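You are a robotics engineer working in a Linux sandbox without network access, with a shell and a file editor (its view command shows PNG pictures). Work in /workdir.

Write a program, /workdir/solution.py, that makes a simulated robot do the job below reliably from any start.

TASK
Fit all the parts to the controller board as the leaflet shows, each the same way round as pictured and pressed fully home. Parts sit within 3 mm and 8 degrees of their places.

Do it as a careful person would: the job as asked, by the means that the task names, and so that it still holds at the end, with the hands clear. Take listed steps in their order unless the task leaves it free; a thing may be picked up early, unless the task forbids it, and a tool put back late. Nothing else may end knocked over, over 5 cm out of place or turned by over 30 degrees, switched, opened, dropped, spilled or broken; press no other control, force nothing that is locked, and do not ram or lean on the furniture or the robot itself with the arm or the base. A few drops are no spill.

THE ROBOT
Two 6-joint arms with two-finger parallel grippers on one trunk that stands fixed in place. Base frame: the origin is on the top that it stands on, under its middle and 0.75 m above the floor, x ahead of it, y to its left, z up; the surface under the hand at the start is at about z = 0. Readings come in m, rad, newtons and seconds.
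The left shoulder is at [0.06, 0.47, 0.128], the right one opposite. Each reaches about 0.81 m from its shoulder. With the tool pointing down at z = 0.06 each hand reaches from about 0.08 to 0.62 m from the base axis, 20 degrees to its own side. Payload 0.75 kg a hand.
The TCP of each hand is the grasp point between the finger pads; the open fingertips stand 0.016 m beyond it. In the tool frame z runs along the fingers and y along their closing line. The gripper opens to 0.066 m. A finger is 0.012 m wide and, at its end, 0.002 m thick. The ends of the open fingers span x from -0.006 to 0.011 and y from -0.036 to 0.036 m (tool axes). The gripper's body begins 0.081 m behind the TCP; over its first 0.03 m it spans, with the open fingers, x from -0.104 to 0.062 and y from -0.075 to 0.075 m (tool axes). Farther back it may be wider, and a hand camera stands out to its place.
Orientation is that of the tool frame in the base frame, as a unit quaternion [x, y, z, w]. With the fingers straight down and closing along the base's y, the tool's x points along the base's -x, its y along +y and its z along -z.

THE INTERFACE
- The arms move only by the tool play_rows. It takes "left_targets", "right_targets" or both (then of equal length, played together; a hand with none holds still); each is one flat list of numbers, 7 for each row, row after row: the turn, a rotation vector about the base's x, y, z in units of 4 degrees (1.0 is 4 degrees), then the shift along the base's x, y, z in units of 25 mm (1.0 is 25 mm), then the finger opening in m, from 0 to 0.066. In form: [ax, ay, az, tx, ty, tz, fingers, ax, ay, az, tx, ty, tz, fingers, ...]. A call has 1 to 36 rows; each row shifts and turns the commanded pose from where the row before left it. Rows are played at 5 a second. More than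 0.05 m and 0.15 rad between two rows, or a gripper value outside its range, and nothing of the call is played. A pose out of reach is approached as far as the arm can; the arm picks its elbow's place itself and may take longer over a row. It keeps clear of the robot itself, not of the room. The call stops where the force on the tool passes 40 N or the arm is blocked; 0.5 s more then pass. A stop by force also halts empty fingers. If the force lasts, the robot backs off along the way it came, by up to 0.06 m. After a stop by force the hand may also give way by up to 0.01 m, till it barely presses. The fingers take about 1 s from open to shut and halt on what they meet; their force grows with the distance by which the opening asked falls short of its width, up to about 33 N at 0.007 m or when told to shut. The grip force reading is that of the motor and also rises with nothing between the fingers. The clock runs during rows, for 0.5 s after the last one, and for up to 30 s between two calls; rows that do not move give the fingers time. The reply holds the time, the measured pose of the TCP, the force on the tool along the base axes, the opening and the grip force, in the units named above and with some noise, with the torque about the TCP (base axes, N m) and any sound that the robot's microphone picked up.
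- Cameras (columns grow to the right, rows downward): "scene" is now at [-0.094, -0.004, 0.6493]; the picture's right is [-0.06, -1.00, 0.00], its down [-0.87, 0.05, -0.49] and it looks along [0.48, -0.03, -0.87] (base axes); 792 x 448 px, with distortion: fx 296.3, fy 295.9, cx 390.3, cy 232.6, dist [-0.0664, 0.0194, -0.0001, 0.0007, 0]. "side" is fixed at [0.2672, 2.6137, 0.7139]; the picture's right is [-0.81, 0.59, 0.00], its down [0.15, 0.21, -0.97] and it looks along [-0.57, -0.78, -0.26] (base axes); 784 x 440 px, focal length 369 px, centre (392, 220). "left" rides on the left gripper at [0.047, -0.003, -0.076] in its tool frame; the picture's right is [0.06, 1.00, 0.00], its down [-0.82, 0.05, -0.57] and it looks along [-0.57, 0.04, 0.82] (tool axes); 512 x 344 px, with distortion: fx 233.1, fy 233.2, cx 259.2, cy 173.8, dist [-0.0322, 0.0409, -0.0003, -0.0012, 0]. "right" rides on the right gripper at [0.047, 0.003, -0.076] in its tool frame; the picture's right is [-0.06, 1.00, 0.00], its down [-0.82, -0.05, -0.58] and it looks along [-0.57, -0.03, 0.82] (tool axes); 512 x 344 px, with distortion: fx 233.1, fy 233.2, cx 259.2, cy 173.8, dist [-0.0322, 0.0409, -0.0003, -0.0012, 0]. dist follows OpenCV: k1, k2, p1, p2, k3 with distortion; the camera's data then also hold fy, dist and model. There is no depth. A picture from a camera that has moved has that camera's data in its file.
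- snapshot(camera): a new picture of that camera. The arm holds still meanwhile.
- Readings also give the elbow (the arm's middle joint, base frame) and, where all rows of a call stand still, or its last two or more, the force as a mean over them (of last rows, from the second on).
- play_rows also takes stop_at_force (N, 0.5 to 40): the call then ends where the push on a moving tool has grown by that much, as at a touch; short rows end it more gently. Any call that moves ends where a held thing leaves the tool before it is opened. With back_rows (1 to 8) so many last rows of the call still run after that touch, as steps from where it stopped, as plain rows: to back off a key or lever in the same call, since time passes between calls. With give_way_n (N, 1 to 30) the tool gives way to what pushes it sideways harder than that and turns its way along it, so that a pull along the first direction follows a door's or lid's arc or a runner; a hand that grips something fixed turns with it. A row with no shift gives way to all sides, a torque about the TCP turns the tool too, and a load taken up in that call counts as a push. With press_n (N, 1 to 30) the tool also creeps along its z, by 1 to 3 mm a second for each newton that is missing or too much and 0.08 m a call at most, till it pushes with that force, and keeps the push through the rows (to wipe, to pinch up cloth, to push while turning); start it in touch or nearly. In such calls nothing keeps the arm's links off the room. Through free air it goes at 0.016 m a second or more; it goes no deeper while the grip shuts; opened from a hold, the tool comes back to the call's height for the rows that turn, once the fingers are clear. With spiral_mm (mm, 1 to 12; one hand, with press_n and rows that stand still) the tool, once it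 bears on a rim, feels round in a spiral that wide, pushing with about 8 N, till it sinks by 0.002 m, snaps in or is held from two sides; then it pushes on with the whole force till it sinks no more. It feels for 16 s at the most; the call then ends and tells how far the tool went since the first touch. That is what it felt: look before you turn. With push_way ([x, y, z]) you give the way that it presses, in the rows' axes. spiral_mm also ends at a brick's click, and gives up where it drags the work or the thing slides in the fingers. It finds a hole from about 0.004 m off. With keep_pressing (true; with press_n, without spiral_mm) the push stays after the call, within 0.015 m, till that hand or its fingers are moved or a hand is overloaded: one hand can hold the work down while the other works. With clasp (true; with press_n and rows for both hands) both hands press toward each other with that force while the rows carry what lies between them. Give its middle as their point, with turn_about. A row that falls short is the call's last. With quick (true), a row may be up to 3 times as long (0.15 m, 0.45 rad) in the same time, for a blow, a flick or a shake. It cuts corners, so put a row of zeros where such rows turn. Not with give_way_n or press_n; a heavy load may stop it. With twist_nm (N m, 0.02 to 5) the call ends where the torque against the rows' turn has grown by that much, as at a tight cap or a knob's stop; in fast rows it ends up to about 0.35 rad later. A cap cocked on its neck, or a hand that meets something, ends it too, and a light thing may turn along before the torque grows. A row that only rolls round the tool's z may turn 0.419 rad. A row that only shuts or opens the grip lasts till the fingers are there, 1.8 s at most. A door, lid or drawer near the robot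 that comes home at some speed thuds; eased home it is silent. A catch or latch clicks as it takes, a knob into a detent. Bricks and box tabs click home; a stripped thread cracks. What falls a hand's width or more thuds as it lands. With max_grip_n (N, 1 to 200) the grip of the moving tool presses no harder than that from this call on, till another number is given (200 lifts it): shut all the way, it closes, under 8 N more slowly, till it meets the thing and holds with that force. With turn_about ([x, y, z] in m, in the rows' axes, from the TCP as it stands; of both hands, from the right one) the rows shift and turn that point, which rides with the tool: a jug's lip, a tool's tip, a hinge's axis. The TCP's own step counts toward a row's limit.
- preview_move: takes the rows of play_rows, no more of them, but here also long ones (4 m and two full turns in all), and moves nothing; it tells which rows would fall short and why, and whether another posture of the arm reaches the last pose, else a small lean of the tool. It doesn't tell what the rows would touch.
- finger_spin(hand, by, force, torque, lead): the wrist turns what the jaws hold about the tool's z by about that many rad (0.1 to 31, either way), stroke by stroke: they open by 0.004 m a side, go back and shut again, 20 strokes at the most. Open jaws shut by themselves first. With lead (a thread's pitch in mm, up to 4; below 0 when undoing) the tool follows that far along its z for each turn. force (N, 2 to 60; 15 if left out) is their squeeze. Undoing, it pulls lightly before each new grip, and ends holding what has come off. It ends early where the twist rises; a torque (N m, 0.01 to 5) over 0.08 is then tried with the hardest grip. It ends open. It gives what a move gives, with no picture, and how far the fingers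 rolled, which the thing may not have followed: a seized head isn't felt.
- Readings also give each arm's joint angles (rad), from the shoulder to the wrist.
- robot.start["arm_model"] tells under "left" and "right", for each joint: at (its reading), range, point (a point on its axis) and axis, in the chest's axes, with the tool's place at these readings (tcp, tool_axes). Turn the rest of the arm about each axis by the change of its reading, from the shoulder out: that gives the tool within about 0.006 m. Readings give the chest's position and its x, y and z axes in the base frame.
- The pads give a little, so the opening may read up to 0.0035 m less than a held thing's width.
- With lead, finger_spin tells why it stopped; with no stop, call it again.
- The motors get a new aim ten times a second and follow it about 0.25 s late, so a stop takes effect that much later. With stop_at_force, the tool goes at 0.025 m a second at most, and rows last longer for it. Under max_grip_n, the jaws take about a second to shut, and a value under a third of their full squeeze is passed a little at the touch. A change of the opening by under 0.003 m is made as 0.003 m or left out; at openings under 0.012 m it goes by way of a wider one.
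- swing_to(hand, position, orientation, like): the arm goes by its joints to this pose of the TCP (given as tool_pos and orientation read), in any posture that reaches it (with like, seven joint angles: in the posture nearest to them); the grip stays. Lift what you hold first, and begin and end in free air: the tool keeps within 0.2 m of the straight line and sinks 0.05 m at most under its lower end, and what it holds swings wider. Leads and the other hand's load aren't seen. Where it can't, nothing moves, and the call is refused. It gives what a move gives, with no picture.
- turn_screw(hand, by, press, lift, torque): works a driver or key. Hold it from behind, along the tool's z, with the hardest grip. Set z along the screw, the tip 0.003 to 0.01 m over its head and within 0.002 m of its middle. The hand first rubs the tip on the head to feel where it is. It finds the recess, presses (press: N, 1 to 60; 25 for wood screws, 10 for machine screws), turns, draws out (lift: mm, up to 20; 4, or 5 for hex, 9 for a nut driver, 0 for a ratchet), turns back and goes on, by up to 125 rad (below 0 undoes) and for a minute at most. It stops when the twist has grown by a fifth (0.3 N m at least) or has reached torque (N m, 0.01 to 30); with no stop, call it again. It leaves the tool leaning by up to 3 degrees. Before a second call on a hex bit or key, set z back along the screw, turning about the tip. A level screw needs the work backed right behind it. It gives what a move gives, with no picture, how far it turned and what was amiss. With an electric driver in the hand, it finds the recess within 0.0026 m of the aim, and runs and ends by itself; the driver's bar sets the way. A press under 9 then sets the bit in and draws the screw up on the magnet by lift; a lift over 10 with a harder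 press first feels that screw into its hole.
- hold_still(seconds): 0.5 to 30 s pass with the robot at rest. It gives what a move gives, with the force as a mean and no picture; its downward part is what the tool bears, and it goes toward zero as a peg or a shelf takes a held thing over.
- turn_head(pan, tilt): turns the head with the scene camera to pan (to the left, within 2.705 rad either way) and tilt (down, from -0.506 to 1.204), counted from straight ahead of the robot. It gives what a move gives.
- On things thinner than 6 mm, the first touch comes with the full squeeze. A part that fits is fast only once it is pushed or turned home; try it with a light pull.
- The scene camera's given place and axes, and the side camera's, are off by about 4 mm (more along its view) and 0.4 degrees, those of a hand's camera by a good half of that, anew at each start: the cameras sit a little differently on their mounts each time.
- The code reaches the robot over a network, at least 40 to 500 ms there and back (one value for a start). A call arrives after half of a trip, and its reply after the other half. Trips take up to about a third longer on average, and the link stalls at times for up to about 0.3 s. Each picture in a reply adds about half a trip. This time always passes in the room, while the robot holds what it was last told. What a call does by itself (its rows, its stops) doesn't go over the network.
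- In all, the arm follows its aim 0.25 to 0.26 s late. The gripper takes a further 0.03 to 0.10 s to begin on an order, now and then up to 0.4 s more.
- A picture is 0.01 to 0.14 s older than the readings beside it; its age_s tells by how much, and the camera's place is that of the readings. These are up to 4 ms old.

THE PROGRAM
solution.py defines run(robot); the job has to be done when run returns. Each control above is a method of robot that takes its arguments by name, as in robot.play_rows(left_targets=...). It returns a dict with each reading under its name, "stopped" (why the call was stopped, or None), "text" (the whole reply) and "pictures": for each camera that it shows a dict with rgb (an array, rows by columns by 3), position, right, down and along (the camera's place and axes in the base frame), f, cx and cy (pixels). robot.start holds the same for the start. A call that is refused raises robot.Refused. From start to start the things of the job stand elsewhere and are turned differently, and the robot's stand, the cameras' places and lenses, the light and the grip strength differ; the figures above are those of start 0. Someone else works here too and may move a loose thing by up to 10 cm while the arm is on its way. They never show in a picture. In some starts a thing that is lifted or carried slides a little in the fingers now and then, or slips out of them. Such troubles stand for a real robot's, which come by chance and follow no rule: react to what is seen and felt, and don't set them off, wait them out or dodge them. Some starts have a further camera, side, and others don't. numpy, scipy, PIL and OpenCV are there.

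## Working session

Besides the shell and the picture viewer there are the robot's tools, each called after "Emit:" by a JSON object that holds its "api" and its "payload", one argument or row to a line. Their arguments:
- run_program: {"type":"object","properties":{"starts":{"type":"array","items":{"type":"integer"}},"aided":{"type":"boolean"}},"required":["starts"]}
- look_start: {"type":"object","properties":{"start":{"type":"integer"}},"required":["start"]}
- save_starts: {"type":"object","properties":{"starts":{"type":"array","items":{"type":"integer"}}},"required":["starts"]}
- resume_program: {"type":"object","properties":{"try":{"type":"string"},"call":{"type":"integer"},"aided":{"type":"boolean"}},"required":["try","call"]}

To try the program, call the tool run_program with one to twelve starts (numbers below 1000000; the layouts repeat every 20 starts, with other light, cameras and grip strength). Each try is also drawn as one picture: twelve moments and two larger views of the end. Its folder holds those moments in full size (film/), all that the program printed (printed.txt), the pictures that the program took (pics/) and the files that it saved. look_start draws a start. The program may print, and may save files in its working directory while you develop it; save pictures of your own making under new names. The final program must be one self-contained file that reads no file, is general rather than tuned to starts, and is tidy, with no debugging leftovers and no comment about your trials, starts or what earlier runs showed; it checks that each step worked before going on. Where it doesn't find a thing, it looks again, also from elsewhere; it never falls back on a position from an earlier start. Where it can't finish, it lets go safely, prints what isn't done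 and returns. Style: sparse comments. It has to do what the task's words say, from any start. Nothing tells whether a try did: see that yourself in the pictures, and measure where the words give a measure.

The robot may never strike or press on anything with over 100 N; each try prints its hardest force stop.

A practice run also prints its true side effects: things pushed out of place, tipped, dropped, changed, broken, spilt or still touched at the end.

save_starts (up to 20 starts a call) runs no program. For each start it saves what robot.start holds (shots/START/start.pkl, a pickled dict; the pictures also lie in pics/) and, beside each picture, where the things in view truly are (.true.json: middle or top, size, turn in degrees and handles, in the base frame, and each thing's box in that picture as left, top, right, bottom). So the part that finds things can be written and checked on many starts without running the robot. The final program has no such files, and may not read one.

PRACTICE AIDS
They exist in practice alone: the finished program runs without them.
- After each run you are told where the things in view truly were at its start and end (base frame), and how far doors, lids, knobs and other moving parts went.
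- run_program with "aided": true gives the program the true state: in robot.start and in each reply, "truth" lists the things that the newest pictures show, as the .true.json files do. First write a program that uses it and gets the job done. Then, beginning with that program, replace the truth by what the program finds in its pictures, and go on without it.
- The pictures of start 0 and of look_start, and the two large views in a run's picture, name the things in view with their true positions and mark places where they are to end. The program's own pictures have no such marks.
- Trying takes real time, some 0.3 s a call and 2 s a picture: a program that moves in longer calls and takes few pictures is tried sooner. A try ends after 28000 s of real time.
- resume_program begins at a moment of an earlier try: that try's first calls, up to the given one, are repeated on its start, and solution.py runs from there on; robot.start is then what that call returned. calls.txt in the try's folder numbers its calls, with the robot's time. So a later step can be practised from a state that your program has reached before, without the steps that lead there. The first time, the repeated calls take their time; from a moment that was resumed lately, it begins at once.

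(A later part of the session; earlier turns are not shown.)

```bash
cd /workdir && cat src/j_job.py
```

```text
# ---------------------------------------------------------------- the job

SURVEY = [  # fingertips, yaw and lean for the right hand; the left one mirrors them
    ((40, -10, 190), 0, -15), ((50, 30, 120), 35, -12), ((70, 65, 130), -5, -15), ((60, -30, 110), -50, 10),
    ((30, -120, 90), 15, 25), ((150, -60, 110), -20, -20), ((170, 60, 120), 0, -15), ((280, 70, 120), -15, -12),
    ((290, -20, 120), 10, -20), ((260, -110, 100), 45, 5), ((200, -30, 100), -70, 15)]
NEAR_SURVEY = [((130, -170, 110), 90, -5), ((290, -150, 110), 90, -5), ((170, -170, 120), -90, 10),
               ((-70, -195, 120), 90, -5)]


class Load:
    """A part in a hand; G is its pose in the tool's frame."""

    def __init__(self, hand, part, grasp):
        self.hand, self.part, self.grasp = hand, part, grasp
        G = inv(hand.tool) @ part.T
        middle, squared = apply(G, grasp.middle), pose(turn(np.cross(grasp.sign * G[:3, grasp.axis], EY)))
        self.G = shift(middle[0], 0, middle[2]) @ squared @ shift(*-middle) @ G

    def check(self):
        self.part.T = self.hand.tool @ self.G
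        if not self.grasp.holds(self.hand.width):
            raise Trouble("isn't held as it should be")


class Job:
    def __init__(self, robot):
        self.rig = Rig()
        self.room = Room(self.rig)
        self.hands = [Hand(robot, self.rig, side) for side in SHOULDER]
        self.active, self.load, self.sweeps = None, None, 0

    # ------------------------------------------------------------ getting about

    def raised(self, hand, T, height):
        """Joint angles for T lifted till the fingertips are that high, shifted and straightened as far as need be."""
        tip = apply(T, TIP)
        rise, inward = height - tip[2], unit((apply(self.rig.stand, SHOULDER[hand.side]) - tip) * (1, 1, 0))
        if rise <= 0:
            return hand.angles(T)
        plumb = np.cross(T[:3, 2], -EZ)
        for straighten, share in ((0, 0.1), (0, 0.4), (0.3, 0.1), (0, 1.0), (0.6, 0.1), (0.6, 0.6), (1, 0), (1, 1.0)):
            q = hand.angles(pose(turn(straighten * plumb) @ T[:3, :3], tip + rise * (EZ + share * inward)) @ shift(*-TIP))
            if q is not None and joint_leeway(q) > 0.2:
                return q
        return None

    def route(self, hand, T, opening, load):
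        """Joint angles that lead up, across and down to a pose, by way of the board's middle if need be; or None."""
        goal, obstacles, routes = hand.angles(T), Obstacles(self.room, load and load.part), [(0.15, None)]
        if goal is None:
            return None
        corners = load and apply(load.G, load.part.shape.centre + load.part.shape.size / 2 * CORNERS)

        def leeway(qs, spare):
            return min((obstacles.leeway(hand.pose_at(q), opening, hand.side, q, corners, spare) for q in qs), default=1)

        for via_x in (None, 0, -90, 90):
            for height in (0, 65, 90, 120, 160, 210):
                a, b = self.raised(hand, hand.tool, height), self.raised(hand, T, height)
                if a is None or b is None:
                    continue
                via = None if via_x is None else hand.angles(hand_pose((via_x, -10, max(height, 110)), 0, 0))
                way = [a, b] if via is None else [a, np.r_[via[:5], (a[5] + b[5]) / 2], b]
                across = [a] + [q for start, end in zip(way, way[1:]) for q in between(hand.side, start, end)]
                ends = between(hand.side, hand.q, a)[:-1] + between(hand.side, b, goal)[:-1]
                stops = [q for q in way if min(np.abs(q - hand.q).max(), np.abs(q - goal).max()) > 0.01]
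                routes.append((min(leeway(across, 8), 2 * leeway(ends, 0), 1), stops + [goal]))
                if routes[-1][0] == 1:
                    break
            free, stops = max(routes, key=lambda route: route[0])
            if free > 0.6:
                break
        if free < 0.6 or via_x is not None: log('    route', hand.side, 'free', float(free), via_x, 'q', goal)  # dev
        return stops

    def travel(self, hand, T, opening=None, load=None):
        if self.active not in (None, hand):
            self.park(self.active)
        self.active = hand
        stops = self.route(hand, T, max(hand.width, opening or 0), load)
        if not stops:
            raise Trouble("no free way")
        hand.go(*stops, ease=False, opening=opening)
        if hand.stopped:
            raise Trouble(hand.stopped)

    def park(self, hand):
        T = self.rig.stand @ shift(215, 0.72 * SHOULDER[hand.side][1], 170) @ rot(EY, 180)
        if self.sweeps:
            self.travel(hand, T)
        else:
            hand.go(hand.angles(T), ease=False)
        self.active = None

    def lift(self, hand, dz):
        q = self.raised(hand, hand.tool, apply(hand.tool, TIP)[2] + dz)
        hand.go(hand.near(lifted(hand.tool, 8)), *([] if q is None else [q]), ease=False)

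    # ------------------------------------------------------------ looking

    def look(self, hand, load=None):
        if load:
            load.check()
        return hand.look(self.room.bodies(), [0] + self.room.on_board())

    def find_board(self, view):
        """The board can slide on the mat, so it is placed anew in each picture that matters."""
        room, prior = self.room, stiffness(np.array([0.05, 0.05, 2]), np.array([3, 3, 0.1]))
        fit = Fit([view], room.bodies(), room.on_board(), room.board, prior, (4, 3, 2, 2))
        edges = Edges(view, room.bodies(), room.on_board(), most=400) if fit.quality < 0.42 else None
        if edges and edges.count > 40:
            uv = view.project(edges.P).mean(0)
            slid = shift(*view.ground(uv + best_shift(edges, 24), PCB) - view.ground(uv, PCB))
            bodies = [(shape, slid @ T if k in room.on_board() else T) for k, (shape, T) in enumerate(room.bodies())]
            far = Fit([view], bodies, room.on_board(), slid @ room.board, prior, (9, 7, 5, 4, 3, 2, 2))
            fit = far if far.support > 1.2 * fit.support else fit
            log('    board search', fit.quality, far.quality, gap(fit.T, room.board) * S6)  # dev
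        if fit.quality > 0.3 and fit.support > 25:
            room.move_board(shift(*fit.T[:2, 3]) @ rot(EZ, heading(fit.T[:3, 0])))

    def sweep(self):
        """Pictures of the whole table from both hands, each time from other poses. They also teach the arms' errors."""
        views, vary = [], (0, 1, -1)[self.sweeps % 3]
        self.park(self.active or self.hands[0])
        for hand, s in zip(self.hands[::-1], (1, -1)):
            self.active = hand
            for (x, y, z), yaw, lean in SURVEY + NEAR_SURVEY * (self.sweeps > 0):
                T = hand_pose((s * (x + 20 * vary), y - 15 * abs(vary), z), s * (yaw + 15 * vary), lean)
                stops = self.route(hand, T, 66, None) if self.sweeps else [hand.angles(T)]
                if stops and stops[0] is not None:
                    hand.go(*stops, ease=False, opening=66)
                    views.append(self.look(hand))
            if s == 1:
                self.park(hand)
        self.sweeps += 1
        return [view for view in views if view.located or len(self.rig.sightings) > 30]

    def peer(self, spot, views, part=None, side=None):
        """A close picture of a spot, from the given side or else from another one than the views so far."""
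        obstacles, options = Obstacles(self.room, part), []
        taken = [unit((view.T[:3, 3] - spot) * (1, 1, 0)) for view in views]
        for hand in self.hands:
            for yaw in range(-180, 180, 30):
                for lean, away, worse in ((25, 42, 0), (8, 48, 0.25), (25, 70, 0.3), (0, 85, 0.6)):
                    T = hand_pose(spot, yaw, lean) @ shift(z=-away)
                    sight = apply(T, hand.mount[:3, 3]) - spot
                    alike = [unit(sight * (1, 1, 0)) @ way for way in taken]
                    cost = sum(0.8 * max(0, a) ** 2 + 0.1 * a * a for a in alike) if side is None else -3 * unit(sight) @ side
                    cost += worse + 0.3 * (hand is not self.active) + 0.03 * norm(gap(T, hand.tool)[:3])
                    cost += 1.0 * (obstacles.distances(spot + np.arange(6, 90, 3)[:, None] * unit(sight))[2:].min() < 2)
                    options.append((cost + effort(hand, T, 66, obstacles, 8), hand, T))
        cost, hand, T = min(options, key=lambda option: option[0])
        if cost == np.inf:
            raise Trouble("can't be seen")
        self.travel(hand, T, 66)
        return self.look(hand)

    def examine(self, names, spot, part=None, views=()):
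        """The fit of one of the named parts at a spot, from two close pictures or more, or None."""
        views = list(views)
        for count in (2, 3, 4):
            while len(views) < count:
                views.append(self.peer(spot, views, part))
            fit = identify(self.room, names, spot, views[count > 2:], part)
            log('  examine', names, spot, count, fit.name, 'q', fit.quality, 'share', float(fit.share), 'face', face_down(fit.T), vs_truth(Part(fit.name, fit.T), fit.T))  # dev
            show(tag('exam'), views[-1], self.room, part or Part(fit.name, fit.T), fit.T)  # dev
            if fit.convincing:
                return fit
            if fit.share < 0.1:
                break
            spot = apply(fit.T, SHAPES[fit.name].centre)
        return None

    def missing(self):
        names = [place[0] for place in PLACES]
        for part in self.room.parts:
            names.remove(part.name)
        return names

    def search(self):
        """Look over the table and examine whatever has the colour of a part that is missing."""
        room, views = self.room, self.sweep()
        if len(views) < 6:
            return
        room.leaflet = find_leaflet(room, views)
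        for view in clear_views(views, room.board[:3, 3], 2):
            self.find_board(view)
        for colour in dict.fromkeys(MAIN_COLOUR.values()):
            tried, vain = [], 0
            while vain < 3:
                names = sorted({name for name in self.missing() if MAIN_COLOUR[name] == colour})
                spots = [spot for spot in (candidates(room, views, colour, 8) if names else [])
                         if all(norm(spot - other) > 12 for other in tried)]
                if not spots:
                    break
                tried.append(spots[0])
                try:
                    fit = self.examine(names, spots[0])
                except Trouble:
                    fit = None
                if fit:
                    room.parts.append(Part(fit.name, fit.T))
                vain += not fit

    def inspect(self, part, views=()):
        """Measure a loose part anew; if it has gone, it counts as missing."""
        fit = self.examine([part.name], part.middle, part, views)
        if not fit:
            self.room.parts.remove(part)
            raise Trouble("has gone")
        alike = [fit.T] + [fit.T @ rot(EZ, 180)] * (part.name not in ("processor", "driver"))
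        part.T, part.known = min(alike, key=lambda T: norm(gap(T, part.T)[:3])), True

    def find_screws(self, part):
        """Tell a standing plug's front from its back."""
        views = [self.peer(part.middle, [], part, side * part.T[:3, 1]) for side in (-1, 1)]
        found = {-1: [], 1: []}
        for view in views:
            fit = fit_part(self.room, part, [view], part.T, stiffness(1, np.array([1.5, 1.5, 0.5])), (5, 3, 2, 2))
            if fit.quality < 0.25:
                raise Trouble("isn't where it was")
            part.T = fit.T
            for side in found:
                found[side].append(roughness(self.room, part, view, side))
        front, back = (max([r for r in found[side] if r is not None], default=0.065) for side in (-1, 1))
        log('  screws %.3f %.3f' % (front, back), vs_truth(part, part.T))  # dev
        for view in views: show(tag('screw%d' % views.index(view)), view, self.room, part, part.T, 70)  # dev
        if back > front:
            part.T = part.T @ rot(EZ, 180)

    # ------------------------------------------------------------ handling

    def grasp(self, hand, part, grasp):
        room = self.room
        self.travel(hand, lifted(grasp.at(part.T, room), 30), grasp.opening)
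        view = self.look(hand)
        fit = fit_part(room, part, [view], part.T, stiffness(np.array([0.7, 0.7, 2]), np.array([2, 2, 0.3])), (6, 4, 3, 2, 2))
        log('  seen', fit.quality, 'kit', view.fit.quality, 'moved', apply(fit.T, part.shape.centre) - part.middle, vs_truth(part, fit.T))  # dev
        show(tag('pick'), view, room, part, fit.T)  # dev
        if fit.quality < 0.25:
            raise Trouble("isn't where it was")
        part.T = fit.T
        if seems_reversed(room, part, view):
            part.T = part.T @ rot(EZ, 180)
            raise Trouble("stands the other way round")
        T = lifted(grasp.at(part.T, room), part.higher)
        hand.reach(lifted(T, 13), 1.5, 3, 2)
        hand.reach(T, 1.2, 1.3, 1.5)
        if hand.stopped or norm(hand.miss(T)[3:]) > 3.5:
            raise Trouble("the fingers can't get at it")
        hand.grip(0)
        log('  gripped', float(hand.width), 'of', float(grasp.width), 'miss', hand.miss(T) * S6)  # dev
        if not grasp.holds(hand.width):  # the fingers have passed over it, or met what it stands in
            part.higher = np.clip(part.higher + 1.2 * np.sign(hand.width - grasp.width), -2.4, 2.4)
            raise Trouble("was missed by the fingers")
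        self.load, part.handled, part.higher = Load(hand, part, grasp), True, 0

    def look_at_load(self):
        """Take a picture and measure in it how the part sits in the fingers."""
        load = self.load
        view = self.look(load.hand, load)
        tool = load.hand.tool
        tip = tool @ shift(*TIP)

        def fit_from(swing, degrees, millimetres, reaches):
            prior = stiffness(np.array(degrees), np.array(millimetres), tool[:3, :3])
            return fit_part(self.room, load.part, [view], tip @ rot(EY, swing) @ inv(tip) @ tool @ load.G, prior, reaches, tip)

        fit = steady = fit_from(0, (0.3, 0.3, 0.4), (0.5, 0.3, 0.4), (3, 2, 2))
        for swing in (0, 20, -20, 40, -40):
            if swing == 0 or fit.quality < 0.35:
                slid = fit_from(swing, (1, 10, 1), (4, 0.4, 4), (12, 9, 6, 4, 3, 2, 2))
                fit = slid if slid.support > max(1.3 * steady.support, fit.support) else fit
        log('  in hand', steady.quality, 'SLID' if fit is not steady else '', fit.quality, gap(inv(tool) @ fit.T, load.G) * S6, vs_truth(load.part, fit.T))  # dev
        show(tag('hand'), view, self.room, load.part, fit.T)  # dev
        load.G = inv(tool) @ fit.T
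        load.check()
        return view

    def let_go(self):
        load, self.load = self.load, None
        load.hand.grip(load.grasp.opening)
        self.lift(load.hand, 38)
        return self.look(load.hand)

    def put_down(self, goal):
        room, load, hand, part = self.room, self.load, self.load.hand, self.load.part
        self.travel(hand, lifted(goal, 25) @ inv(load.G), load=load)
        self.look_at_load()
        if effort(hand, lifted(goal, 5) @ inv(load.G), hand.width, Obstacles(room, part)) == np.inf:
            raise Trouble("has shifted in the fingers")
        in_holder = goal[2, 3] == RIM
        hand.reach(lifted(goal, 9) @ inv(load.G), 1.2 if in_holder else 4, 3, 2)
        hand.reach(lifted(goal, -1.2) @ inv(load.G), 4, 1.7, 2)
        part.T, part.known = laid_flat(room, part.name, hand.tool @ load.G), False
        view = self.let_go()
        ways = [part.T] + [part.T @ rot(EZ, 180)] * (part.name == "processor")
        fit = max((refine(room, Part(part.name, T), [view], but=part) for T in ways), key=lambda fit: fit.support)
        log('  put', fit.quality, fit.level, 'moved', gap(fit.T, part.T) * S6, vs_truth(part, fit.T))  # dev
        show(tag('put'), view, room, part, fit.T)  # dev
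        if fit.quality > 0.42 and fit.level and not in_holder:
            part.T, part.known = fit.T, True
        else:
            self.inspect(part, [view])

    def insert(self, place):
        room, load, hand, part = self.room, self.load, self.load.hand, self.load.part
        goal, depth = room.board @ seat(place), DEPTH[part.name]
        self.travel(hand, lifted(goal, depth + 22) @ inv(load.G), load=load)
        hand.go(hand.near(lifted(goal, depth + 8) @ inv(load.G)))
        self.find_board(self.look_at_load())
        tip = inv(load.G) @ shift(*TIP)
        aside = (inv(tip) @ shift(*load.grasp.middle))[0, 3]
        if tip[2, 2] > -np.cos(8 * DEG) or abs(aside) > 4.5 or tip[2, 3] < -0.8:
            raise Trouble("has shifted in the fingers")
        checkpoint(self, place=place)  # dev
        Seating(self, hand, load, place).run()
        self.leave_seated(place)

    def press_home(self, place):
        """Press a part that already stands in its socket; once latched it must not be pulled at."""
        hand, part = self.load.hand, self.load.part
        hand.heard = ""
        for force in (12, 18, 24, 30):
            if "snap" not in hand.heard:
                hand.lean_on(apply(hand.tool, TIP), force)
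        self.leave_seated(place)

    def leave_seated(self, place):
        room, hand, part = self.room, self.load.hand, self.load.part
        snapped = "snap" in hand.heard
        hand.lean_on(apply(hand.tool, TIP), 0)
        part.T = room.board @ seat(place)
        view = self.let_go()
        self.find_board(view)
        part.T = room.board @ seat(place)
        fit = fit_part(room, part, [view], part.T, stiffness(2, np.array([0.5, 0.5, 1])), (5, 4, 3, 2, 2))
        log('  DONE', part.name, snapped, fit.quality, gap(fit.T, part.T) * S6, vs_truth(part, part.T))  # dev
        show(tag('done'), view, room, part, fit.T)  # dev
        if not snapped or fit.quality < 0.25:
            self.inspect(part, [view])
            if not self.in_socket(part, place, 2.5 if snapped else 1.5):
                raise Trouble("isn't home")
        part.T, part.place = room.board @ seat(place), place

    def in_socket(self, part, place, height):
        M = inv(self.room.board @ seat(place)) @ part.T
        return M[2, 2] > 0.985 and (M[0, 0] > 0.985 or part.name == "knob") and norm(M[:2, 3]) < 2 and M[2, 3] < height

    # ------------------------------------------------------------ the whole job

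    def recover(self):
        """Get the hand clear and empty after a trouble."""
        hand = self.active
        if hand is None:
            return
        if self.load and hand.width < 1.5:
            self.load = None
        load = self.load
        if not load:
            hand.grip(min(66, max(hand.opening, hand.width + 6)))
        if apply(hand.tool, TIP)[2] < 65:
            self.lift(hand, 35)
        if load:
            load.grasp.width, load.grasp.opening = hand.width, min(66, hand.width + 12)
            self.look_at_load()
            obstacles, shape = Obstacles(self.room, load.part), load.part.shape
            stops = [(0.4 * (face_down(T) != UPRIGHT), T) for T in stopovers(self.room, obstacles, load.part.name, range(6))]
            for spot in free_spots(self.room, obstacles):  # failing all else, just as it hangs
                T = hand_pose(spot, 0, 0) @ load.G
                stops.append((3, lifted(T, max(0, -apply(T, shape.corners)[..., 2].min()) + 1)))
            costs = [worse + effort(hand, lifted(T, 2) @ inv(load.G), load.grasp.opening, obstacles) for worse, T in stops]
            best = [stops[k][1] for k in np.argsort(costs)[:12]]
            self.put_down(next((T for T in best if self.route(hand, lifted(T, 25) @ inv(load.G), hand.width, load)), best[0]))

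    def step(self, place, shunned):
        """Bring a part one grasp nearer to its place."""
        room, name = self.room, place[0]
        if not any(part.name == name and not part.place for part in room.parts):
            self.search()
        loose = [part for part in room.parts if part.name == name and not part.place]
        if not loose:
            raise Trouble("isn't to be found")
        part = min(loose, key=lambda p: 400 * p.troubles - 1000 * p.handled + norm(p.middle[:2] - place[1:]))
        plan = None
        try:
            if not part.known:
                self.inspect(part)
            if name in ("terminal", "power") and face_down(part.T) == UPRIGHT:
                self.find_screws(part)
            checkpoint(self, place=place)  # dev
            plan = Plan(room, self.hands, part, place, shunned)
            log('PLAN', place, part.middle, 'face', face_down(part.T), 'cost', float(plan.cost), plan.hand.side, plan.grasp.key, None if plan.stopover is None else plan.stopover[:3, 3], 'call', ROBOT.n)  # dev
            if plan.cost == np.inf:
                raise Trouble("can't be grasped")
            self.grasp(plan.hand, part, plan.grasp)
            if plan.grasp.straight and self.in_socket(part, place, DEPTH[name] - 1):
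                return self.press_home(place)
            self.lift(plan.hand, 30)
            self.load.check()
            if plan.stopover is None:
                self.insert(place)
            else:
                self.put_down(plan.stopover)
        except Trouble:
            part.known = False
            part.troubles += 1
            if plan and not self.load:
                shunned.append((plan.hand.side, plan.grasp.key))
            raise

    def fit_all(self):
        """Fit the parts in the leaflet's order and say what is left undone."""
        patience, shaken = 24, False
        for place in PLACES:
            shunned, troubles = [], ["not begun"]
            for _ in range(20):
                if self.fitted(place) or len(troubles) > 8 or not patience:
                    break
                try:
                    if shaken:
                        self.recover()
                    shaken = False
                    self.step(place, shunned)
                except Trouble as trouble:
                    log('TROUBLE', str(trouble)[:90], 'call', ROBOT.n)  # dev
                    troubles.append(trouble)
                    patience, shaken = patience - 1, True
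            print(f"{place[0]} at {place[1:]}:", "fitted" if self.fitted(place) else f"NOT fitted ({troubles[-1]})")

    def fitted(self, place):
        return any(part.place == place for part in self.room.parts)

    def finish(self):
        """Put down what is still held and draw the hand back."""
        for _ in range(3):
            try:
                if self.load:
                    self.recover()
                if self.active:
                    self.park(self.active)
                return
            except Trouble as trouble:
                print("while drawing back:", trouble)
                self.lift(self.active, 40)
```

```bash
cd /workdir && cat src/a_geom.py src/b_shape.py src/c_model.py src/g_room.py
```

```text
import cv2
import numpy as np
from scipy.spatial.transform import Rotation

DEG = np.pi / 180
EX, EY, EZ = np.eye(3)


# ---------------------------------------------------------------- poses (4 x 4, millimetres)

def pose(R=None, t=None):
    T = np.eye(4)
    if R is not None:
        T[:3, :3] = R
    if t is not None:
        T[:3, 3] = t
    return T


def turn(w):
    return cv2.Rodrigues(np.asarray(w, float))[0]


def rot(axis, degrees):
    return pose(turn(axis * degrees * DEG))


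def shift(x=0.0, y=0.0, z=0.0):
    return pose(t=(x, y, z))


def inv(T):
    return pose(T[:3, :3].T, -T[:3, :3].T @ T[:3, 3])


def apply(T, P):
    return np.asarray(P, float) @ T[:3, :3].T + T[:3, 3]


def rotvec(R):
    return Rotation.from_matrix(R[:3, :3]).as_rotvec()


def gap(A, B):
    """Turn (fixed axes) and shift that lead from pose B to pose A."""
    return np.r_[rotvec(A[:3, :3] @ B[:3, :3].T), A[:3, 3] - B[:3, 3]]


def nudge(T, d):
    return pose(turn(d[:3]) @ T[:3, :3], T[:3, 3] + d[3:])


def lifted(T, dz):
    return shift(z=dz) @ T


def unit(v):
    return v / (np.linalg.norm(v, axis=-1, keepdims=True) + 1e-12)


def norm(v):
    return float(np.linalg.norm(v))


def wrap(degrees):
    return (degrees + 180) % 360 - 180


def heading(v):
    return np.arctan2(v[1], v[0]) / DEG


# ---------------------------------------------------------------- shapes

COLOURS = dict(
    table=(189, 183, 168), mat=(76, 128, 172), pcb=(50, 133, 76), black=(52, 52, 54), hole=(12, 12, 12),
    silk=(228, 228, 226), metal=(187, 188, 189), gold=(175, 150, 85), red=(205, 47, 42), maroon=(85, 18, 20),
    orange=(215, 135, 44), green=(65, 160, 88), pit=(15, 55, 22), grey=(141, 145, 149), shadow=(50, 50, 52),
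    navy=(47, 80, 156), blue=(48, 128, 210))
MATERIAL = {name: i for i, name in enumerate(COLOURS)}
PALETTE = np.array(list(COLOURS.values()), np.float32)
FACES = np.array([EX, -EX, EY, -EY, EZ, -EZ])
CORNERS = np.array([(x, y, z) for x in (-1, 1) for y in (-1, 1) for z in (-1, 1)], float)


def box(colour, x, y, sx, sy, z0, z1, is_round=False):
    return (x, y, (z0 + z1) / 2, sx / 2, sy / 2, (z1 - z0) / 2, MATERIAL[colour], is_round)


def rod(colour, x, y, diameter, z0, z1):
    return box(colour, x, y, diameter, diameter, z0, z1, True)


def mark(colour, x, y, sx, sy, z):
    return box(colour, x, y, sx, sy, z, z + 0.04)


class Shape:
    """Upright boxes and rods, with points along their edges."""

    def __init__(self, solids, spacing, like=None):
        self.solids = s = np.array(solids, float)
        self.mid, self.half = s[:, :3], s[:, 3:6]
        self.material, self.round = s[:, 6].astype(int), s[:, 7] > 0
        self.corners = self.mid[:, None] + self.half[:, None] * CORNERS
        self.low, self.high = self.corners.min((0, 1)), self.corners.max((0, 1))
        self.centre, self.size = (self.low + self.high) / 2, self.high - self.low
        self.spots = like.spots if like else self.edge_spots(spacing)
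        self.owner = self.spots[:, 0].astype(int)
        self.points = self.mid[self.owner] + self.half[self.owner] * self.spots[:, 1:4]
        self.tangents = self.spots[:, 4:]

    def edge_spots(self, spacing):
        spots = []
        for i, half in enumerate(self.half):
            if self.round[i]:
                for a in np.linspace(0, 2 * np.pi, max(6, int(6.3 * half[0] / spacing)), False):
                    spots += [(i, np.cos(a), np.sin(a), z, -np.sin(a), np.cos(a), 0) for z in (-1, 1)]
                continue
            for k in np.flatnonzero(half > 0.9):
                a, b = (k + 1) % 3, (k + 2) % 3
                n = max(1, round(2 * half[k] / (spacing * max(1, half[k] / 25) ** 0.4)))
                for u in (-1, 1)[int(half[a] < 0.5):]:
                    for v in (-1, 1)[int(half[b] < 0.5):]:
                        for t in (np.arange(n) + 0.5) / n * 2 - 1:
                            p = np.zeros(3)
                            p[[k, a, b]] = t, u * (half[a] >= 0.5), v * (half[b] >= 0.5)
                            spots.append((i, *p, *np.eye(3)[k]))
        return np.array(spots)

    def edges(self, eye):
        """Edge points, their directions and their solids, as seen from a point."""
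        P, T, owner = [self.points], [self.tangents], [self.owner]
        for i in np.flatnonzero(self.round & (self.half[:, 2] > 2)):
            d, r = eye[:2] - self.mid[i, :2], self.half[i, 0]
            if norm(d) > 1.1 * r:
                for a in np.arctan2(d[1], d[0]) + np.arccos(r / norm(d)) * np.array([-1, 1]):
                    z = np.linspace(-0.8, 0.8, 6)[:, None] * self.half[i, 2] * EZ
                    P.append(self.mid[i] + r * np.array([np.cos(a), np.sin(a), 0]) + z)
                    T.append(np.tile(EZ, (6, 1)))
                    owner.append(np.full(6, i))
        return np.vstack(P), np.vstack(T), np.concatenate(owner)


# ---------------------------------------------------------------- the kit
# Everything is reckoned in the board's frame: x to the right, y away from the robot, z up
# from the table. A part's own frame has its origin where it meets the top of its socket.

MAT, RIM, PCB = 6.0, 15.8, 22.4
SOCKETS = dict(  # colour, length, width, height, openings (y, length, width)
    processor=("black", 44.0, 20.6, 8.4, [(-7.62, 38.0, 1.2), (7.62, 38.0, 1.2)]),
    driver=("black", 23.0, 18.0, 8.4, [(-6.35, 19.0, 1.2), (6.35, 19.0, 1.2)]),
    relay=("black", 21.6, 18.0, 10.0, [(-4, 12.6, 1.3), (4, 12.6, 1.3)]),
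    fuse=("black", 22.0, 7.5, 9.0, [(0, 15.0, 1.3)]),
    terminal=("green", 23.6, 10.0, 10.0, [(0, 20.0, 6.3)]),
    power=("grey", 13.6, 10.0, 10.0, [(0, 9.9, 6.3)]))
PLACES = [  # in the leaflet's order
    ("processor", -55, 0), ("driver", -62, 43.1), ("driver", -20, 43.1), ("driver", 22, 43.1),
    ("relay", 66, 43.1), ("relay", 66, 0), ("red fuse", -5, 0), ("blue fuse", 30, 0),
    ("terminal", -66, -42.1), ("terminal", -28, -42.1), ("terminal", 10, -42.1),
    ("power", 42, -42.1), ("knob", 72.1, -42.1)]
HOLDERS = [
    ("processor", -171, 63.5), ("driver", -171, 9.2), ("driver", -171, -45.1),
    ("fuse", -240.7, 63.5), ("fuse", -240.7, 9.2), ("driver", -233.4, -45.1),
    ("relay", 171, 63.5), ("terminal", 171, 9.2), ("terminal", 171, -45.1),
    ("relay", 233.4, 63.5), ("terminal", 233.4, 9.2), ("power", 233.4, -45.1)]


def kit_solids():
    solids = [box("table", 0, 0, 3000, 3000, -9, 0), box("mat", 0, 0.9, 580, 210, 0, MAT)]
    for name, x, y in HOLDERS:
        _, sx, sy, _, openings = SOCKETS[name]
        if name in ("terminal", "power"):
            _, a, b = openings[0]
            solids += [box("black", x + s * (a / 2 + 1.9), y, 3.8, b, MAT, RIM) for s in (-1, 1)]
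            solids += [box("black", x, y + s * (b / 2 + 1.9), a + 7.6, 3.8, MAT, RIM) for s in (-1, 1)]
        else:
            solids.append(box("black", x, y, sx + 4, sy + 4, MAT, RIM))
            solids += [mark("hole", x, y + dy, a + 0.5, b + 0.5, RIM) for dy, a, b in openings]
    return solids + [rod("metal", 275 * a, 0.9 + 90 * b, 9, MAT, MAT + 0.5) for a in (-1, 1) for b in (-1, 1)]


def board_solids():
    solids = [box("metal", 0, 0.9, 199, 139, MAT, 13.3), box("pcb", 0, 0.9, 180.2, 122.1, PCB - 1.6, PCB),
              box("metal", 72.1, -42.1, 12, 12, PCB, PCB + 6), rod("metal", 72.1, -42.1, 5.7, PCB + 6, 38.8)]
    for name, x, y in PLACES[:-1]:
        colour, sx, sy, height, openings = SOCKETS[name.split()[-1]]
        inside = dict(black="hole", green="pit", grey="shadow")[colour]
        solids.append(box(colour, x, y, sx, sy, PCB, PCB + height))
        if name not in ("processor", "driver"):
            solids += [mark(inside, x, y + dy, a, b, PCB + height) for dy, a, b in openings]
        for s in (-1, 1):
            solids += [mark("silk", x + s * (sx / 2 + 1), y, 0.6, sy + 2, PCB),
                       mark("silk", x, y + s * (sy / 2 + 1), sx + 2, 0.6, PCB)]
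    for x in (-41, 1, 44):
        solids += [rod("black", x, 20.1, 6.3, PCB, PCB + 7), rod("metal", x, 20.1, 5.3, PCB + 7, PCB + 7.1)]
    return solids + [rod("metal", 85.2 * a, 0.9 + 56.1 * b, 5, PCB, PCB + 1.9) for a in (-1, 1) for b in (-1, 1)]


KIT, BOARD = Shape(kit_solids(), 4), Shape(board_solids(), 4)


# ---------------------------------------------------------------- the parts

def headers(count, y):
    pins = (np.arange(count) - (count - 1) / 2) * 2.54
    return ([box("black", 0, s * y, count * 2.54 - 0.2, 2.4, 0, 2.4) for s in (-1, 1)]
            + [box("gold", x, s * y, 0.7, 0.7, -6, 0) for s in (-1, 1) for x in pins])


def fuse(colour):
    return ([box(colour, 0, 0, 18.6, 3.9, 0, 10.5), box(colour, 0, 0, 19, 4.75, 10.5, 12.4)]
            + [box("metal", x, 0, 5.2, 0.7, -6.5, 0) for x in (-4.6, 4.6)])


def plug(colour, poles):
    xs = (np.arange(poles) - (poles - 1) / 2) * 5.08
    return ([box(colour, 0, 0, poles * 5.08 + 0.8, 13.5, 0, 13.95), box(colour, 0, 0, poles * 5.08 - 1.2, 5.2, -7.45, 0)]
            + [mark("hole", x, 0, 3, 4.6, 13.95) for x in xs]
            + [box("metal", x, -6.85, 2.8, 0.2, 8.2, 11) for x in xs])


SOLIDS = {
    "processor": [box("navy", 0, 0, 44, 18.4, 2.4, 4), box("metal", 5.6, 0, 19.9, 15.8, 4, 9.35),
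                  box("metal", -18, 0, 6.3, 8, 4, 7.4), box("silk", -9.5, 0, 4, 5.9, 4, 6.3)] + headers(15, 7.62),
    "driver": [box("red", 0, 0, 20.2, 15, 2.4, 4), box("red", 2.4, 0, 14, 12.8, 4, 17),
               box("metal", -7.4, 0, 4.6, 8.8, 4, 8.4)] + headers(8, 6.35)
    + [box("maroon", 2.4, y, 14.08, 1.5, 7.3, 17.04) for y in (-4.5, -1.5, 1.5, 4.5)],
    "relay": [box("orange", 0, 0, 19.9, 15.45, 0, 23.9)]
    + [box("metal", x, y, 4.85, 0.8, -8.1, 0) for x in (-3.62, 3.62) for y in (-4, 4)],
    "red fuse": fuse("red"), "blue fuse": fuse("blue"), "terminal": plug("green", 4), "power": plug("grey", 2),
    "knob": [rod("black", 0, 0, 16.8, 0, 15.6), rod("metal", 0, 0, 13.2, 15.6, 16)]}
SHAPES = {name: Shape(solids, 1.5) for name, solids in SOLIDS.items()}
DEPTH = {name: 9.8 if name == "knob" else -shape.low[2] for name, shape in SHAPES.items()}


def seat(place):
    name, x, y = place
    return shift(x, y, 29.0 if name == "knob" else PCB + SOCKETS[name.split()[-1]][3])


# ---------------------------------------------------------------- the room

def block(xs, ys, zs, spacing):
    """Points on the faces of a box."""
    axes = [np.linspace(a, b, int(abs(b - a) / spacing) + 2) for a, b in (xs, ys, zs)]
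    P = np.stack(np.meshgrid(*axes), -1).reshape(-1, 3)
    return P[((P == P.min(0)) | (P == P.max(0))).sum(1) > 1]


FINGER = np.array([(x, y, TIP[2] - s) for s in (0, 3, 7, 12, 18, 26, 36, 48, 62, 76)
                   for x in np.linspace(-1.6 - 0.37 * s, 8.2 + 0.3 * s, 3 + (s > 10) + (s > 30))
                   for y in (0.1 + 0.09 * s, min(1.9 + 0.44 * s, 34))])
PALM = np.vstack([block((-23, 23), (-72, 72), (-113, -74), 16), block((30, 62), (-15, 15), (-105, -74), 16),
                  block((-106, -60), (-24, 24), (-140, -101), 17), block((-122, -121), (-24, 24), (-130, -118), 20),
                  block((-30, 30), (-36, 36), (-235, -130), 40)])
SHEET = Shape([box("silk", 0, 150, 420, 294, -3, 0), box("shadow", 0, 1.5, 420, 3, -3, 0),
               mark("grey", 128, 49.5, 100, 71, 0), mark("pcb", 128, 49.5, 91, 62, 0.04)], 5)
SHEET_LEAN = rot(EX, 63)
TRUNK = Shape([rod("black", 0, 0, 70, 0, 700), rod("black", 0, 0, 130, 0, 40)]
              + [rod("black", x, y, 220, 0, 110) for x, y, _ in SHOULDER.values()], 100)


class Part:
    def __init__(self, name, T):
        self.name, self.shape, self.T, self.place = name, SHAPES[name], T, None
        self.known, self.handled, self.troubles, self.higher = True, False, 0, 0

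    @property
    def middle(self):
        return apply(self.T, self.shape.centre)


class Room:
    """What is known to stand where."""

    def __init__(self, rig):
        self.rig, self.board, self.parts = rig, np.eye(4), []
        self.leaflet = shift(0, 125) @ SHEET_LEAN

    def bodies(self):
        return [(KIT, np.eye(4)), (BOARD, self.board)] + [(part.shape, part.T) for part in self.parts]

    def number(self, part):
        return 2 + self.parts.index(part)

    def on_board(self):
        return [1] + [self.number(part) for part in self.parts if part.place]

    def move_board(self, T):
        for part in self.parts:
            if part.place:
                part.T = T @ inv(self.board) @ part.T
        self.board = T

    def floor(self, P):
        """The height of the table, the mat or the board under points."""
        on = np.abs(apply(inv(self.board), P)[..., :2] - (0, 0.9))
        return np.select([(on < (91, 62)).all(-1), (on < (100, 70)).all(-1),
                          (np.abs(P[..., :2] - (0, 0.9)) < (291, 106)).all(-1)], [PCB, 13.3, MAT], 0.0)

    def levels(self, spot):
        """The heights at which a part near a spot may rest."""
        found = set(self.floor(spot + 9 * FACES))
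        if any(norm(spot[:2] - holder[1:]) < 22 for holder in HOLDERS):
            found |= {MAT + 4, RIM}
        return found | {PCB + 9} if PCB in found else found


class Obstacles:
    """The room as boxes, to tell how freely a hand stands among them."""

    def __init__(self, room, but=None):
        self.room, stand = room, room.rig.stand
        boxes = [(shift(0, 0, -50), (2000, 2000, 50)), (shift(0, 0.9), (290, 105, MAT))]
        boxes += [(T @ shift(*mid), half) for shape, T in room.bodies()[:2] for mid, half in zip(shape.mid, shape.half)
                  if half[2] > 0.7 and half[0] < 200]
        boxes += [(part.T @ shift(*part.shape.centre), part.shape.size / 2) for part in room.parts if part is not but]
        boxes += [(room.leaflet @ shift(0, 148, -50), (215, 150, 52)),
                  (shift(600), (205, 250, 90)), (shift(-600), (210, 250, 25)),
                  (stand, (30, 30, 700)), (stand, (60, 60, 40))]
        boxes += [(stand @ shift(*at[:2]), (105, 105, 90)) for at in SHOULDER.values()]
        backs = np.array([inv(T) for T, _ in boxes], np.float32)
        self.R, self.t = backs[:, :3, :3].transpose(1, 0, 2).reshape(-1, 3), backs[:, :3, 3].T.reshape(-1, 1)
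        self.half = np.array([half for _, half in boxes], np.float32).T.reshape(-1, 1)

    def distances(self, P):
        out = (np.abs(self.R @ P.T.astype(np.float32) + self.t) - self.half).reshape(3, -1, len(P))
        return np.sqrt((np.maximum(out, 0) ** 2).sum(0))

    def leeway(self, T, opening, side, q, load=None, spare=0):
        """The least gap to the room, as a share of the gap that each bit of the arm ought to keep."""
        fingers = np.vstack(both_fingers(FINGER, opening))
        P = apply(T, np.vstack([fingers, PALM] + ([] if load is None else [load])))
        wrist = apply(T, -LINKS[5])
        elbow = apply(self.room.rig.stand, SHOULDER[side] + turn(EZ * q[0]) @ turn(EY * q[1]) @ LINKS[1])
        gaps = self.distances(np.vstack([P, wrist + np.arange(0, 1.1, 0.25)[:, None] * (elbow - wrist)]))
        gaps[:2, :len(fingers)] += 3 * (fingers[:, 2] > 5)
        gaps = gaps.min(0)
        wanted = np.r_[2.5 + 0.08 * (TIP[2] - fingers[:, 2]), np.full(len(P) - len(fingers), 12)] + spare
        return min((gaps[:-5] / wanted).min(), (gaps[-5:].min() - 45) / 20)


# ---------------------------------------------------------------- planning

HOLDS = {  # for a grip along the part's x and along its y: its middle and its width
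    "processor": (((0, 0, 3.2), 44), ((0, 0, 3.2), 18.4)), "driver": (((0, 0, 4.5), 20.2), ((1, 0, 11), 12.8)),
    "relay": (((0, 0, 12), 19.9), ((0, 0, 12), 15.5)), "red fuse": (((0, 0, 7), 19), ((0, 0, 9.3), 4)),
    "blue fuse": (((0, 0, 7), 19), ((0, 0, 9.3), 4)), "terminal": (((0, 0, 8), 21.1), ((0, 0, 8), 13.5)),
    "power": (((0, 0, 8), 11), ((0, 0, 8), 13.5)), "knob": (((0, 0, 9), 17), ((0, 0, 9), 17))}
SLANTS = [s * a for a in (20, 42, 48, 66, 90, 114, 132, 138, 160) for s in (-1, 1)] + [0, 180]
SLOPES = {("processor", 2): 13.7, ("processor", 3): 13.7, ("driver", 0): 3, ("driver", 1): 30.7,
          ("driver", 2): 4.8, ("driver", 3): 4.8}
UPRIGHT, OVERTURNED = 5, 4
LOW_PARTS = ("processor", "red fuse", "blue fuse")


class Grasp:
    """A way to hold a part: the fingers close along one of its axes and slant about that axis.

    Where room is short they open with less slack or take the part higher up.
    """

    def __init__(self, name, axis, sign, slant, slack=10, rise=0):
        shape = SHAPES[name]
        self.middle, self.width = HOLDS[name][axis] if axis < 2 else (shape.centre, shape.size[2])
        self.axis, self.sign, self.key = axis, sign, (axis, sign, slant, slack, rise)
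        y, z = sign * np.eye(3)[axis], -turn(np.eye(3)[axis] * slant * DEG) @ (EZ if axis < 2 else EY)
        self.tool = pose(np.c_[np.cross(y, z), y, z], self.middle + (2 - rise) * z) @ shift(*-TIP)
        self.rights_it = "fuse" in name and axis == 1
        self.opening = self.width + slack + 2.5 * (name == "driver" and axis == 1) + 6 * self.rights_it
        self.least_height = 0.3 if "fuse" in name else 2.0
        self.straight = axis < 2 and slant == 0 and rise == 0 and not ("fuse" in name and axis == 0)
        self.drawback = 0.07 * (10 - slack) + 0.12 * rise + 0.6 * (axis == 2)

    def holds(self, width):
        return -3.5 < width - self.width < 3

    def at(self, T, room):
        """The tool's pose for a part at T, raised where the fingertips would meet the floor."""
        if self.rights_it and T[2, 2] > 0.8:
            T = T @ rot(EX, -np.arctan2(T[2, 1], T[2, 2]) / DEG)
        tool = T @ self.tool
        tips = apply(tool, np.vstack(both_fingers(FINGER[:6], self.opening)))
        return lifted(tool, max(0, (room.floor(tips) + self.least_height - tips[:, 2]).max()))


def resting(name, face):
    """The pose of a part that lies on one of its faces, with its middle over the origin."""
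    axis, angle = [(EY, 90), (EY, -90), (EX, -90), (EX, 90), (EX, 180), (EX, 0)][face]
    R = rot(axis, angle + np.sign(angle) * SLOPES.get((name, face), 0))
    x, y, _ = apply(R, SHAPES[name].centre)
    return shift(-x, -y, -apply(R, SHAPES[name].corners)[..., 2].min()) @ R


def face_down(T):
    return int((FACES @ T[2, :3]).argmin())


def joint_leeway(q):
    return min(((HIGHEST - q) / 0.3).min(), ((q - LOWEST) / 0.3).min(), (q[4] - 0.25) / 0.4,
               (q[2] - 0.42) / 0.3, (2.3 - abs(q[3])) / 0.4)


def effort(hand, T, opening, obstacles, spare=0):
    """How unwelcome a pose of the tool is."""
    slant = np.arccos(np.clip(-T[2, 2], -1, 1)) / DEG
    q = hand.rough_angles(T) if slant < 58 and abs(T[2, 1]) < 0.6 else None
    joints = -1 if q is None else joint_leeway(q)
    room = -1 if joints < 0.3 else obstacles.leeway(T, opening, hand.side, q, None, spare)
    if room < 0.2:
        return np.inf
    stretch = 0.25 * max(0, 1.6 - q[2]) ** 2 + 0.5 * max(0, q[2] - 2.2) ** 2
    across = max(0, np.sign(SHOULDER[hand.side][1]) * T[0, 3] - 100) / 400
    return 0.15 * (slant / 50) ** 2 + 1.5 * max(0, 1 - joints) ** 2 + 3 * max(0, 1 - room) ** 2 + stretch + across


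def free_spots(room, obstacles):
    """Bare bits of table between the robot and the mat."""
    spots = np.array([(room.rig.stand[0, 3] + x, -152, 0) for x in (-170, -75, 0, 75, 170)])
    gaps = obstacles.distances(spots + 8 * EZ)[2:].min(0)
    return spots[gaps >= min(32, gaps.max())]


def stopovers(room, obstacles, name, faces):
    """Poses in which a part may be left to be taken anew."""
    faces = {2, 3} if "fuse" in name else faces
    poses = [shift(*spot) @ rot(EZ, yaw) @ resting(name, face)
             for spot in free_spots(room, obstacles) for yaw in range(0, 360, 30) for face in faces]
    if "fuse" in name:  # it can't stand by itself, but it can in a terminal's empty holder
        poses += [shift(x, y, RIM) @ rot(EZ, yaw) for kind, x, y in HOLDERS if kind == "terminal"
                  and obstacles.distances(np.array([(x, y, RIM + 9)]))[2:].min() > 9 for yaw in (0, 180)]
    return poses


class Plan:
    """The next grasp of a part and where it is to go: into its place, or to a stopover."""

    def __init__(self, room, hands, part, place, shunned=()):
        name, obstacles = part.name, Obstacles(room, part)

        def efforts(T, ways, only=lambda grasp: True):
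            return np.array([effort(hand, grasp.at(T, room), grasp.opening, obstacles) + grasp.drawback
                             if only(grasp) and T[2, :3] @ grasp.tool[:3, 2] < -0.5 else np.inf for hand, grasp in ways])

        def all_ways(axes, *room_savers):
            return [(hand, Grasp(name, axis, sign, slant, *room_savers))
                    for hand in hands for axis in axes for sign in (-1, 1) for slant in SLANTS]

        ways = all_ways((0, 1))
        if efforts(part.T, ways).min() > 0.4 or shunned:
            axes, rises = (0, 1) + (2,) * (name != "processor"), (0,) + (4,) * (name not in LOW_PARTS)
            more = all_ways(axes[2:]) + [way for slack, rise in [(5, 0)] + [(s, r) for s in (5, 10) for r in rises[1:]]
                                         for way in all_ways(axes, slack, rise)]
            costs = efforts(part.T, more)
            ways += [more[k] for k in np.argsort(costs)[:40] if costs[k] < np.inf]
        first = efforts(part.T, ways) + [1.5 * shunned.count((hand.side, grasp.key)) for hand, grasp in ways]
        goal = room.board @ seat(place)
        left = efforts(goal, ways, lambda grasp: grasp.straight)
        left += [0.3 * (name in ("processor", "driver") and grasp.axis == 1) for _, grasp in ways]
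        goals = [None] * len(ways)
        if (first + left).min() > 1.2:
            down = face_down(part.T)
            stops = stopovers(room, obstacles, name, {down, UPRIGHT} | ({2, 3} if down == OVERTURNED else set()))
            table = np.array([efforts(T, ways) for T in stops] + [np.full(len(ways), np.inf)])
            for _ in range(4):
                through = table + 1 + (table + left).min(1, keepdims=True)
                for k in np.flatnonzero(through.min(0) < left - 1e-9):
                    left[k], goals[k] = through[:, k].min(), stops[through[:, k].argmin()]
        k = (first + left).argmin()
        self.cost, (self.hand, self.grasp), self.stopover = (first + left)[k], ways[k], goals[k]
```

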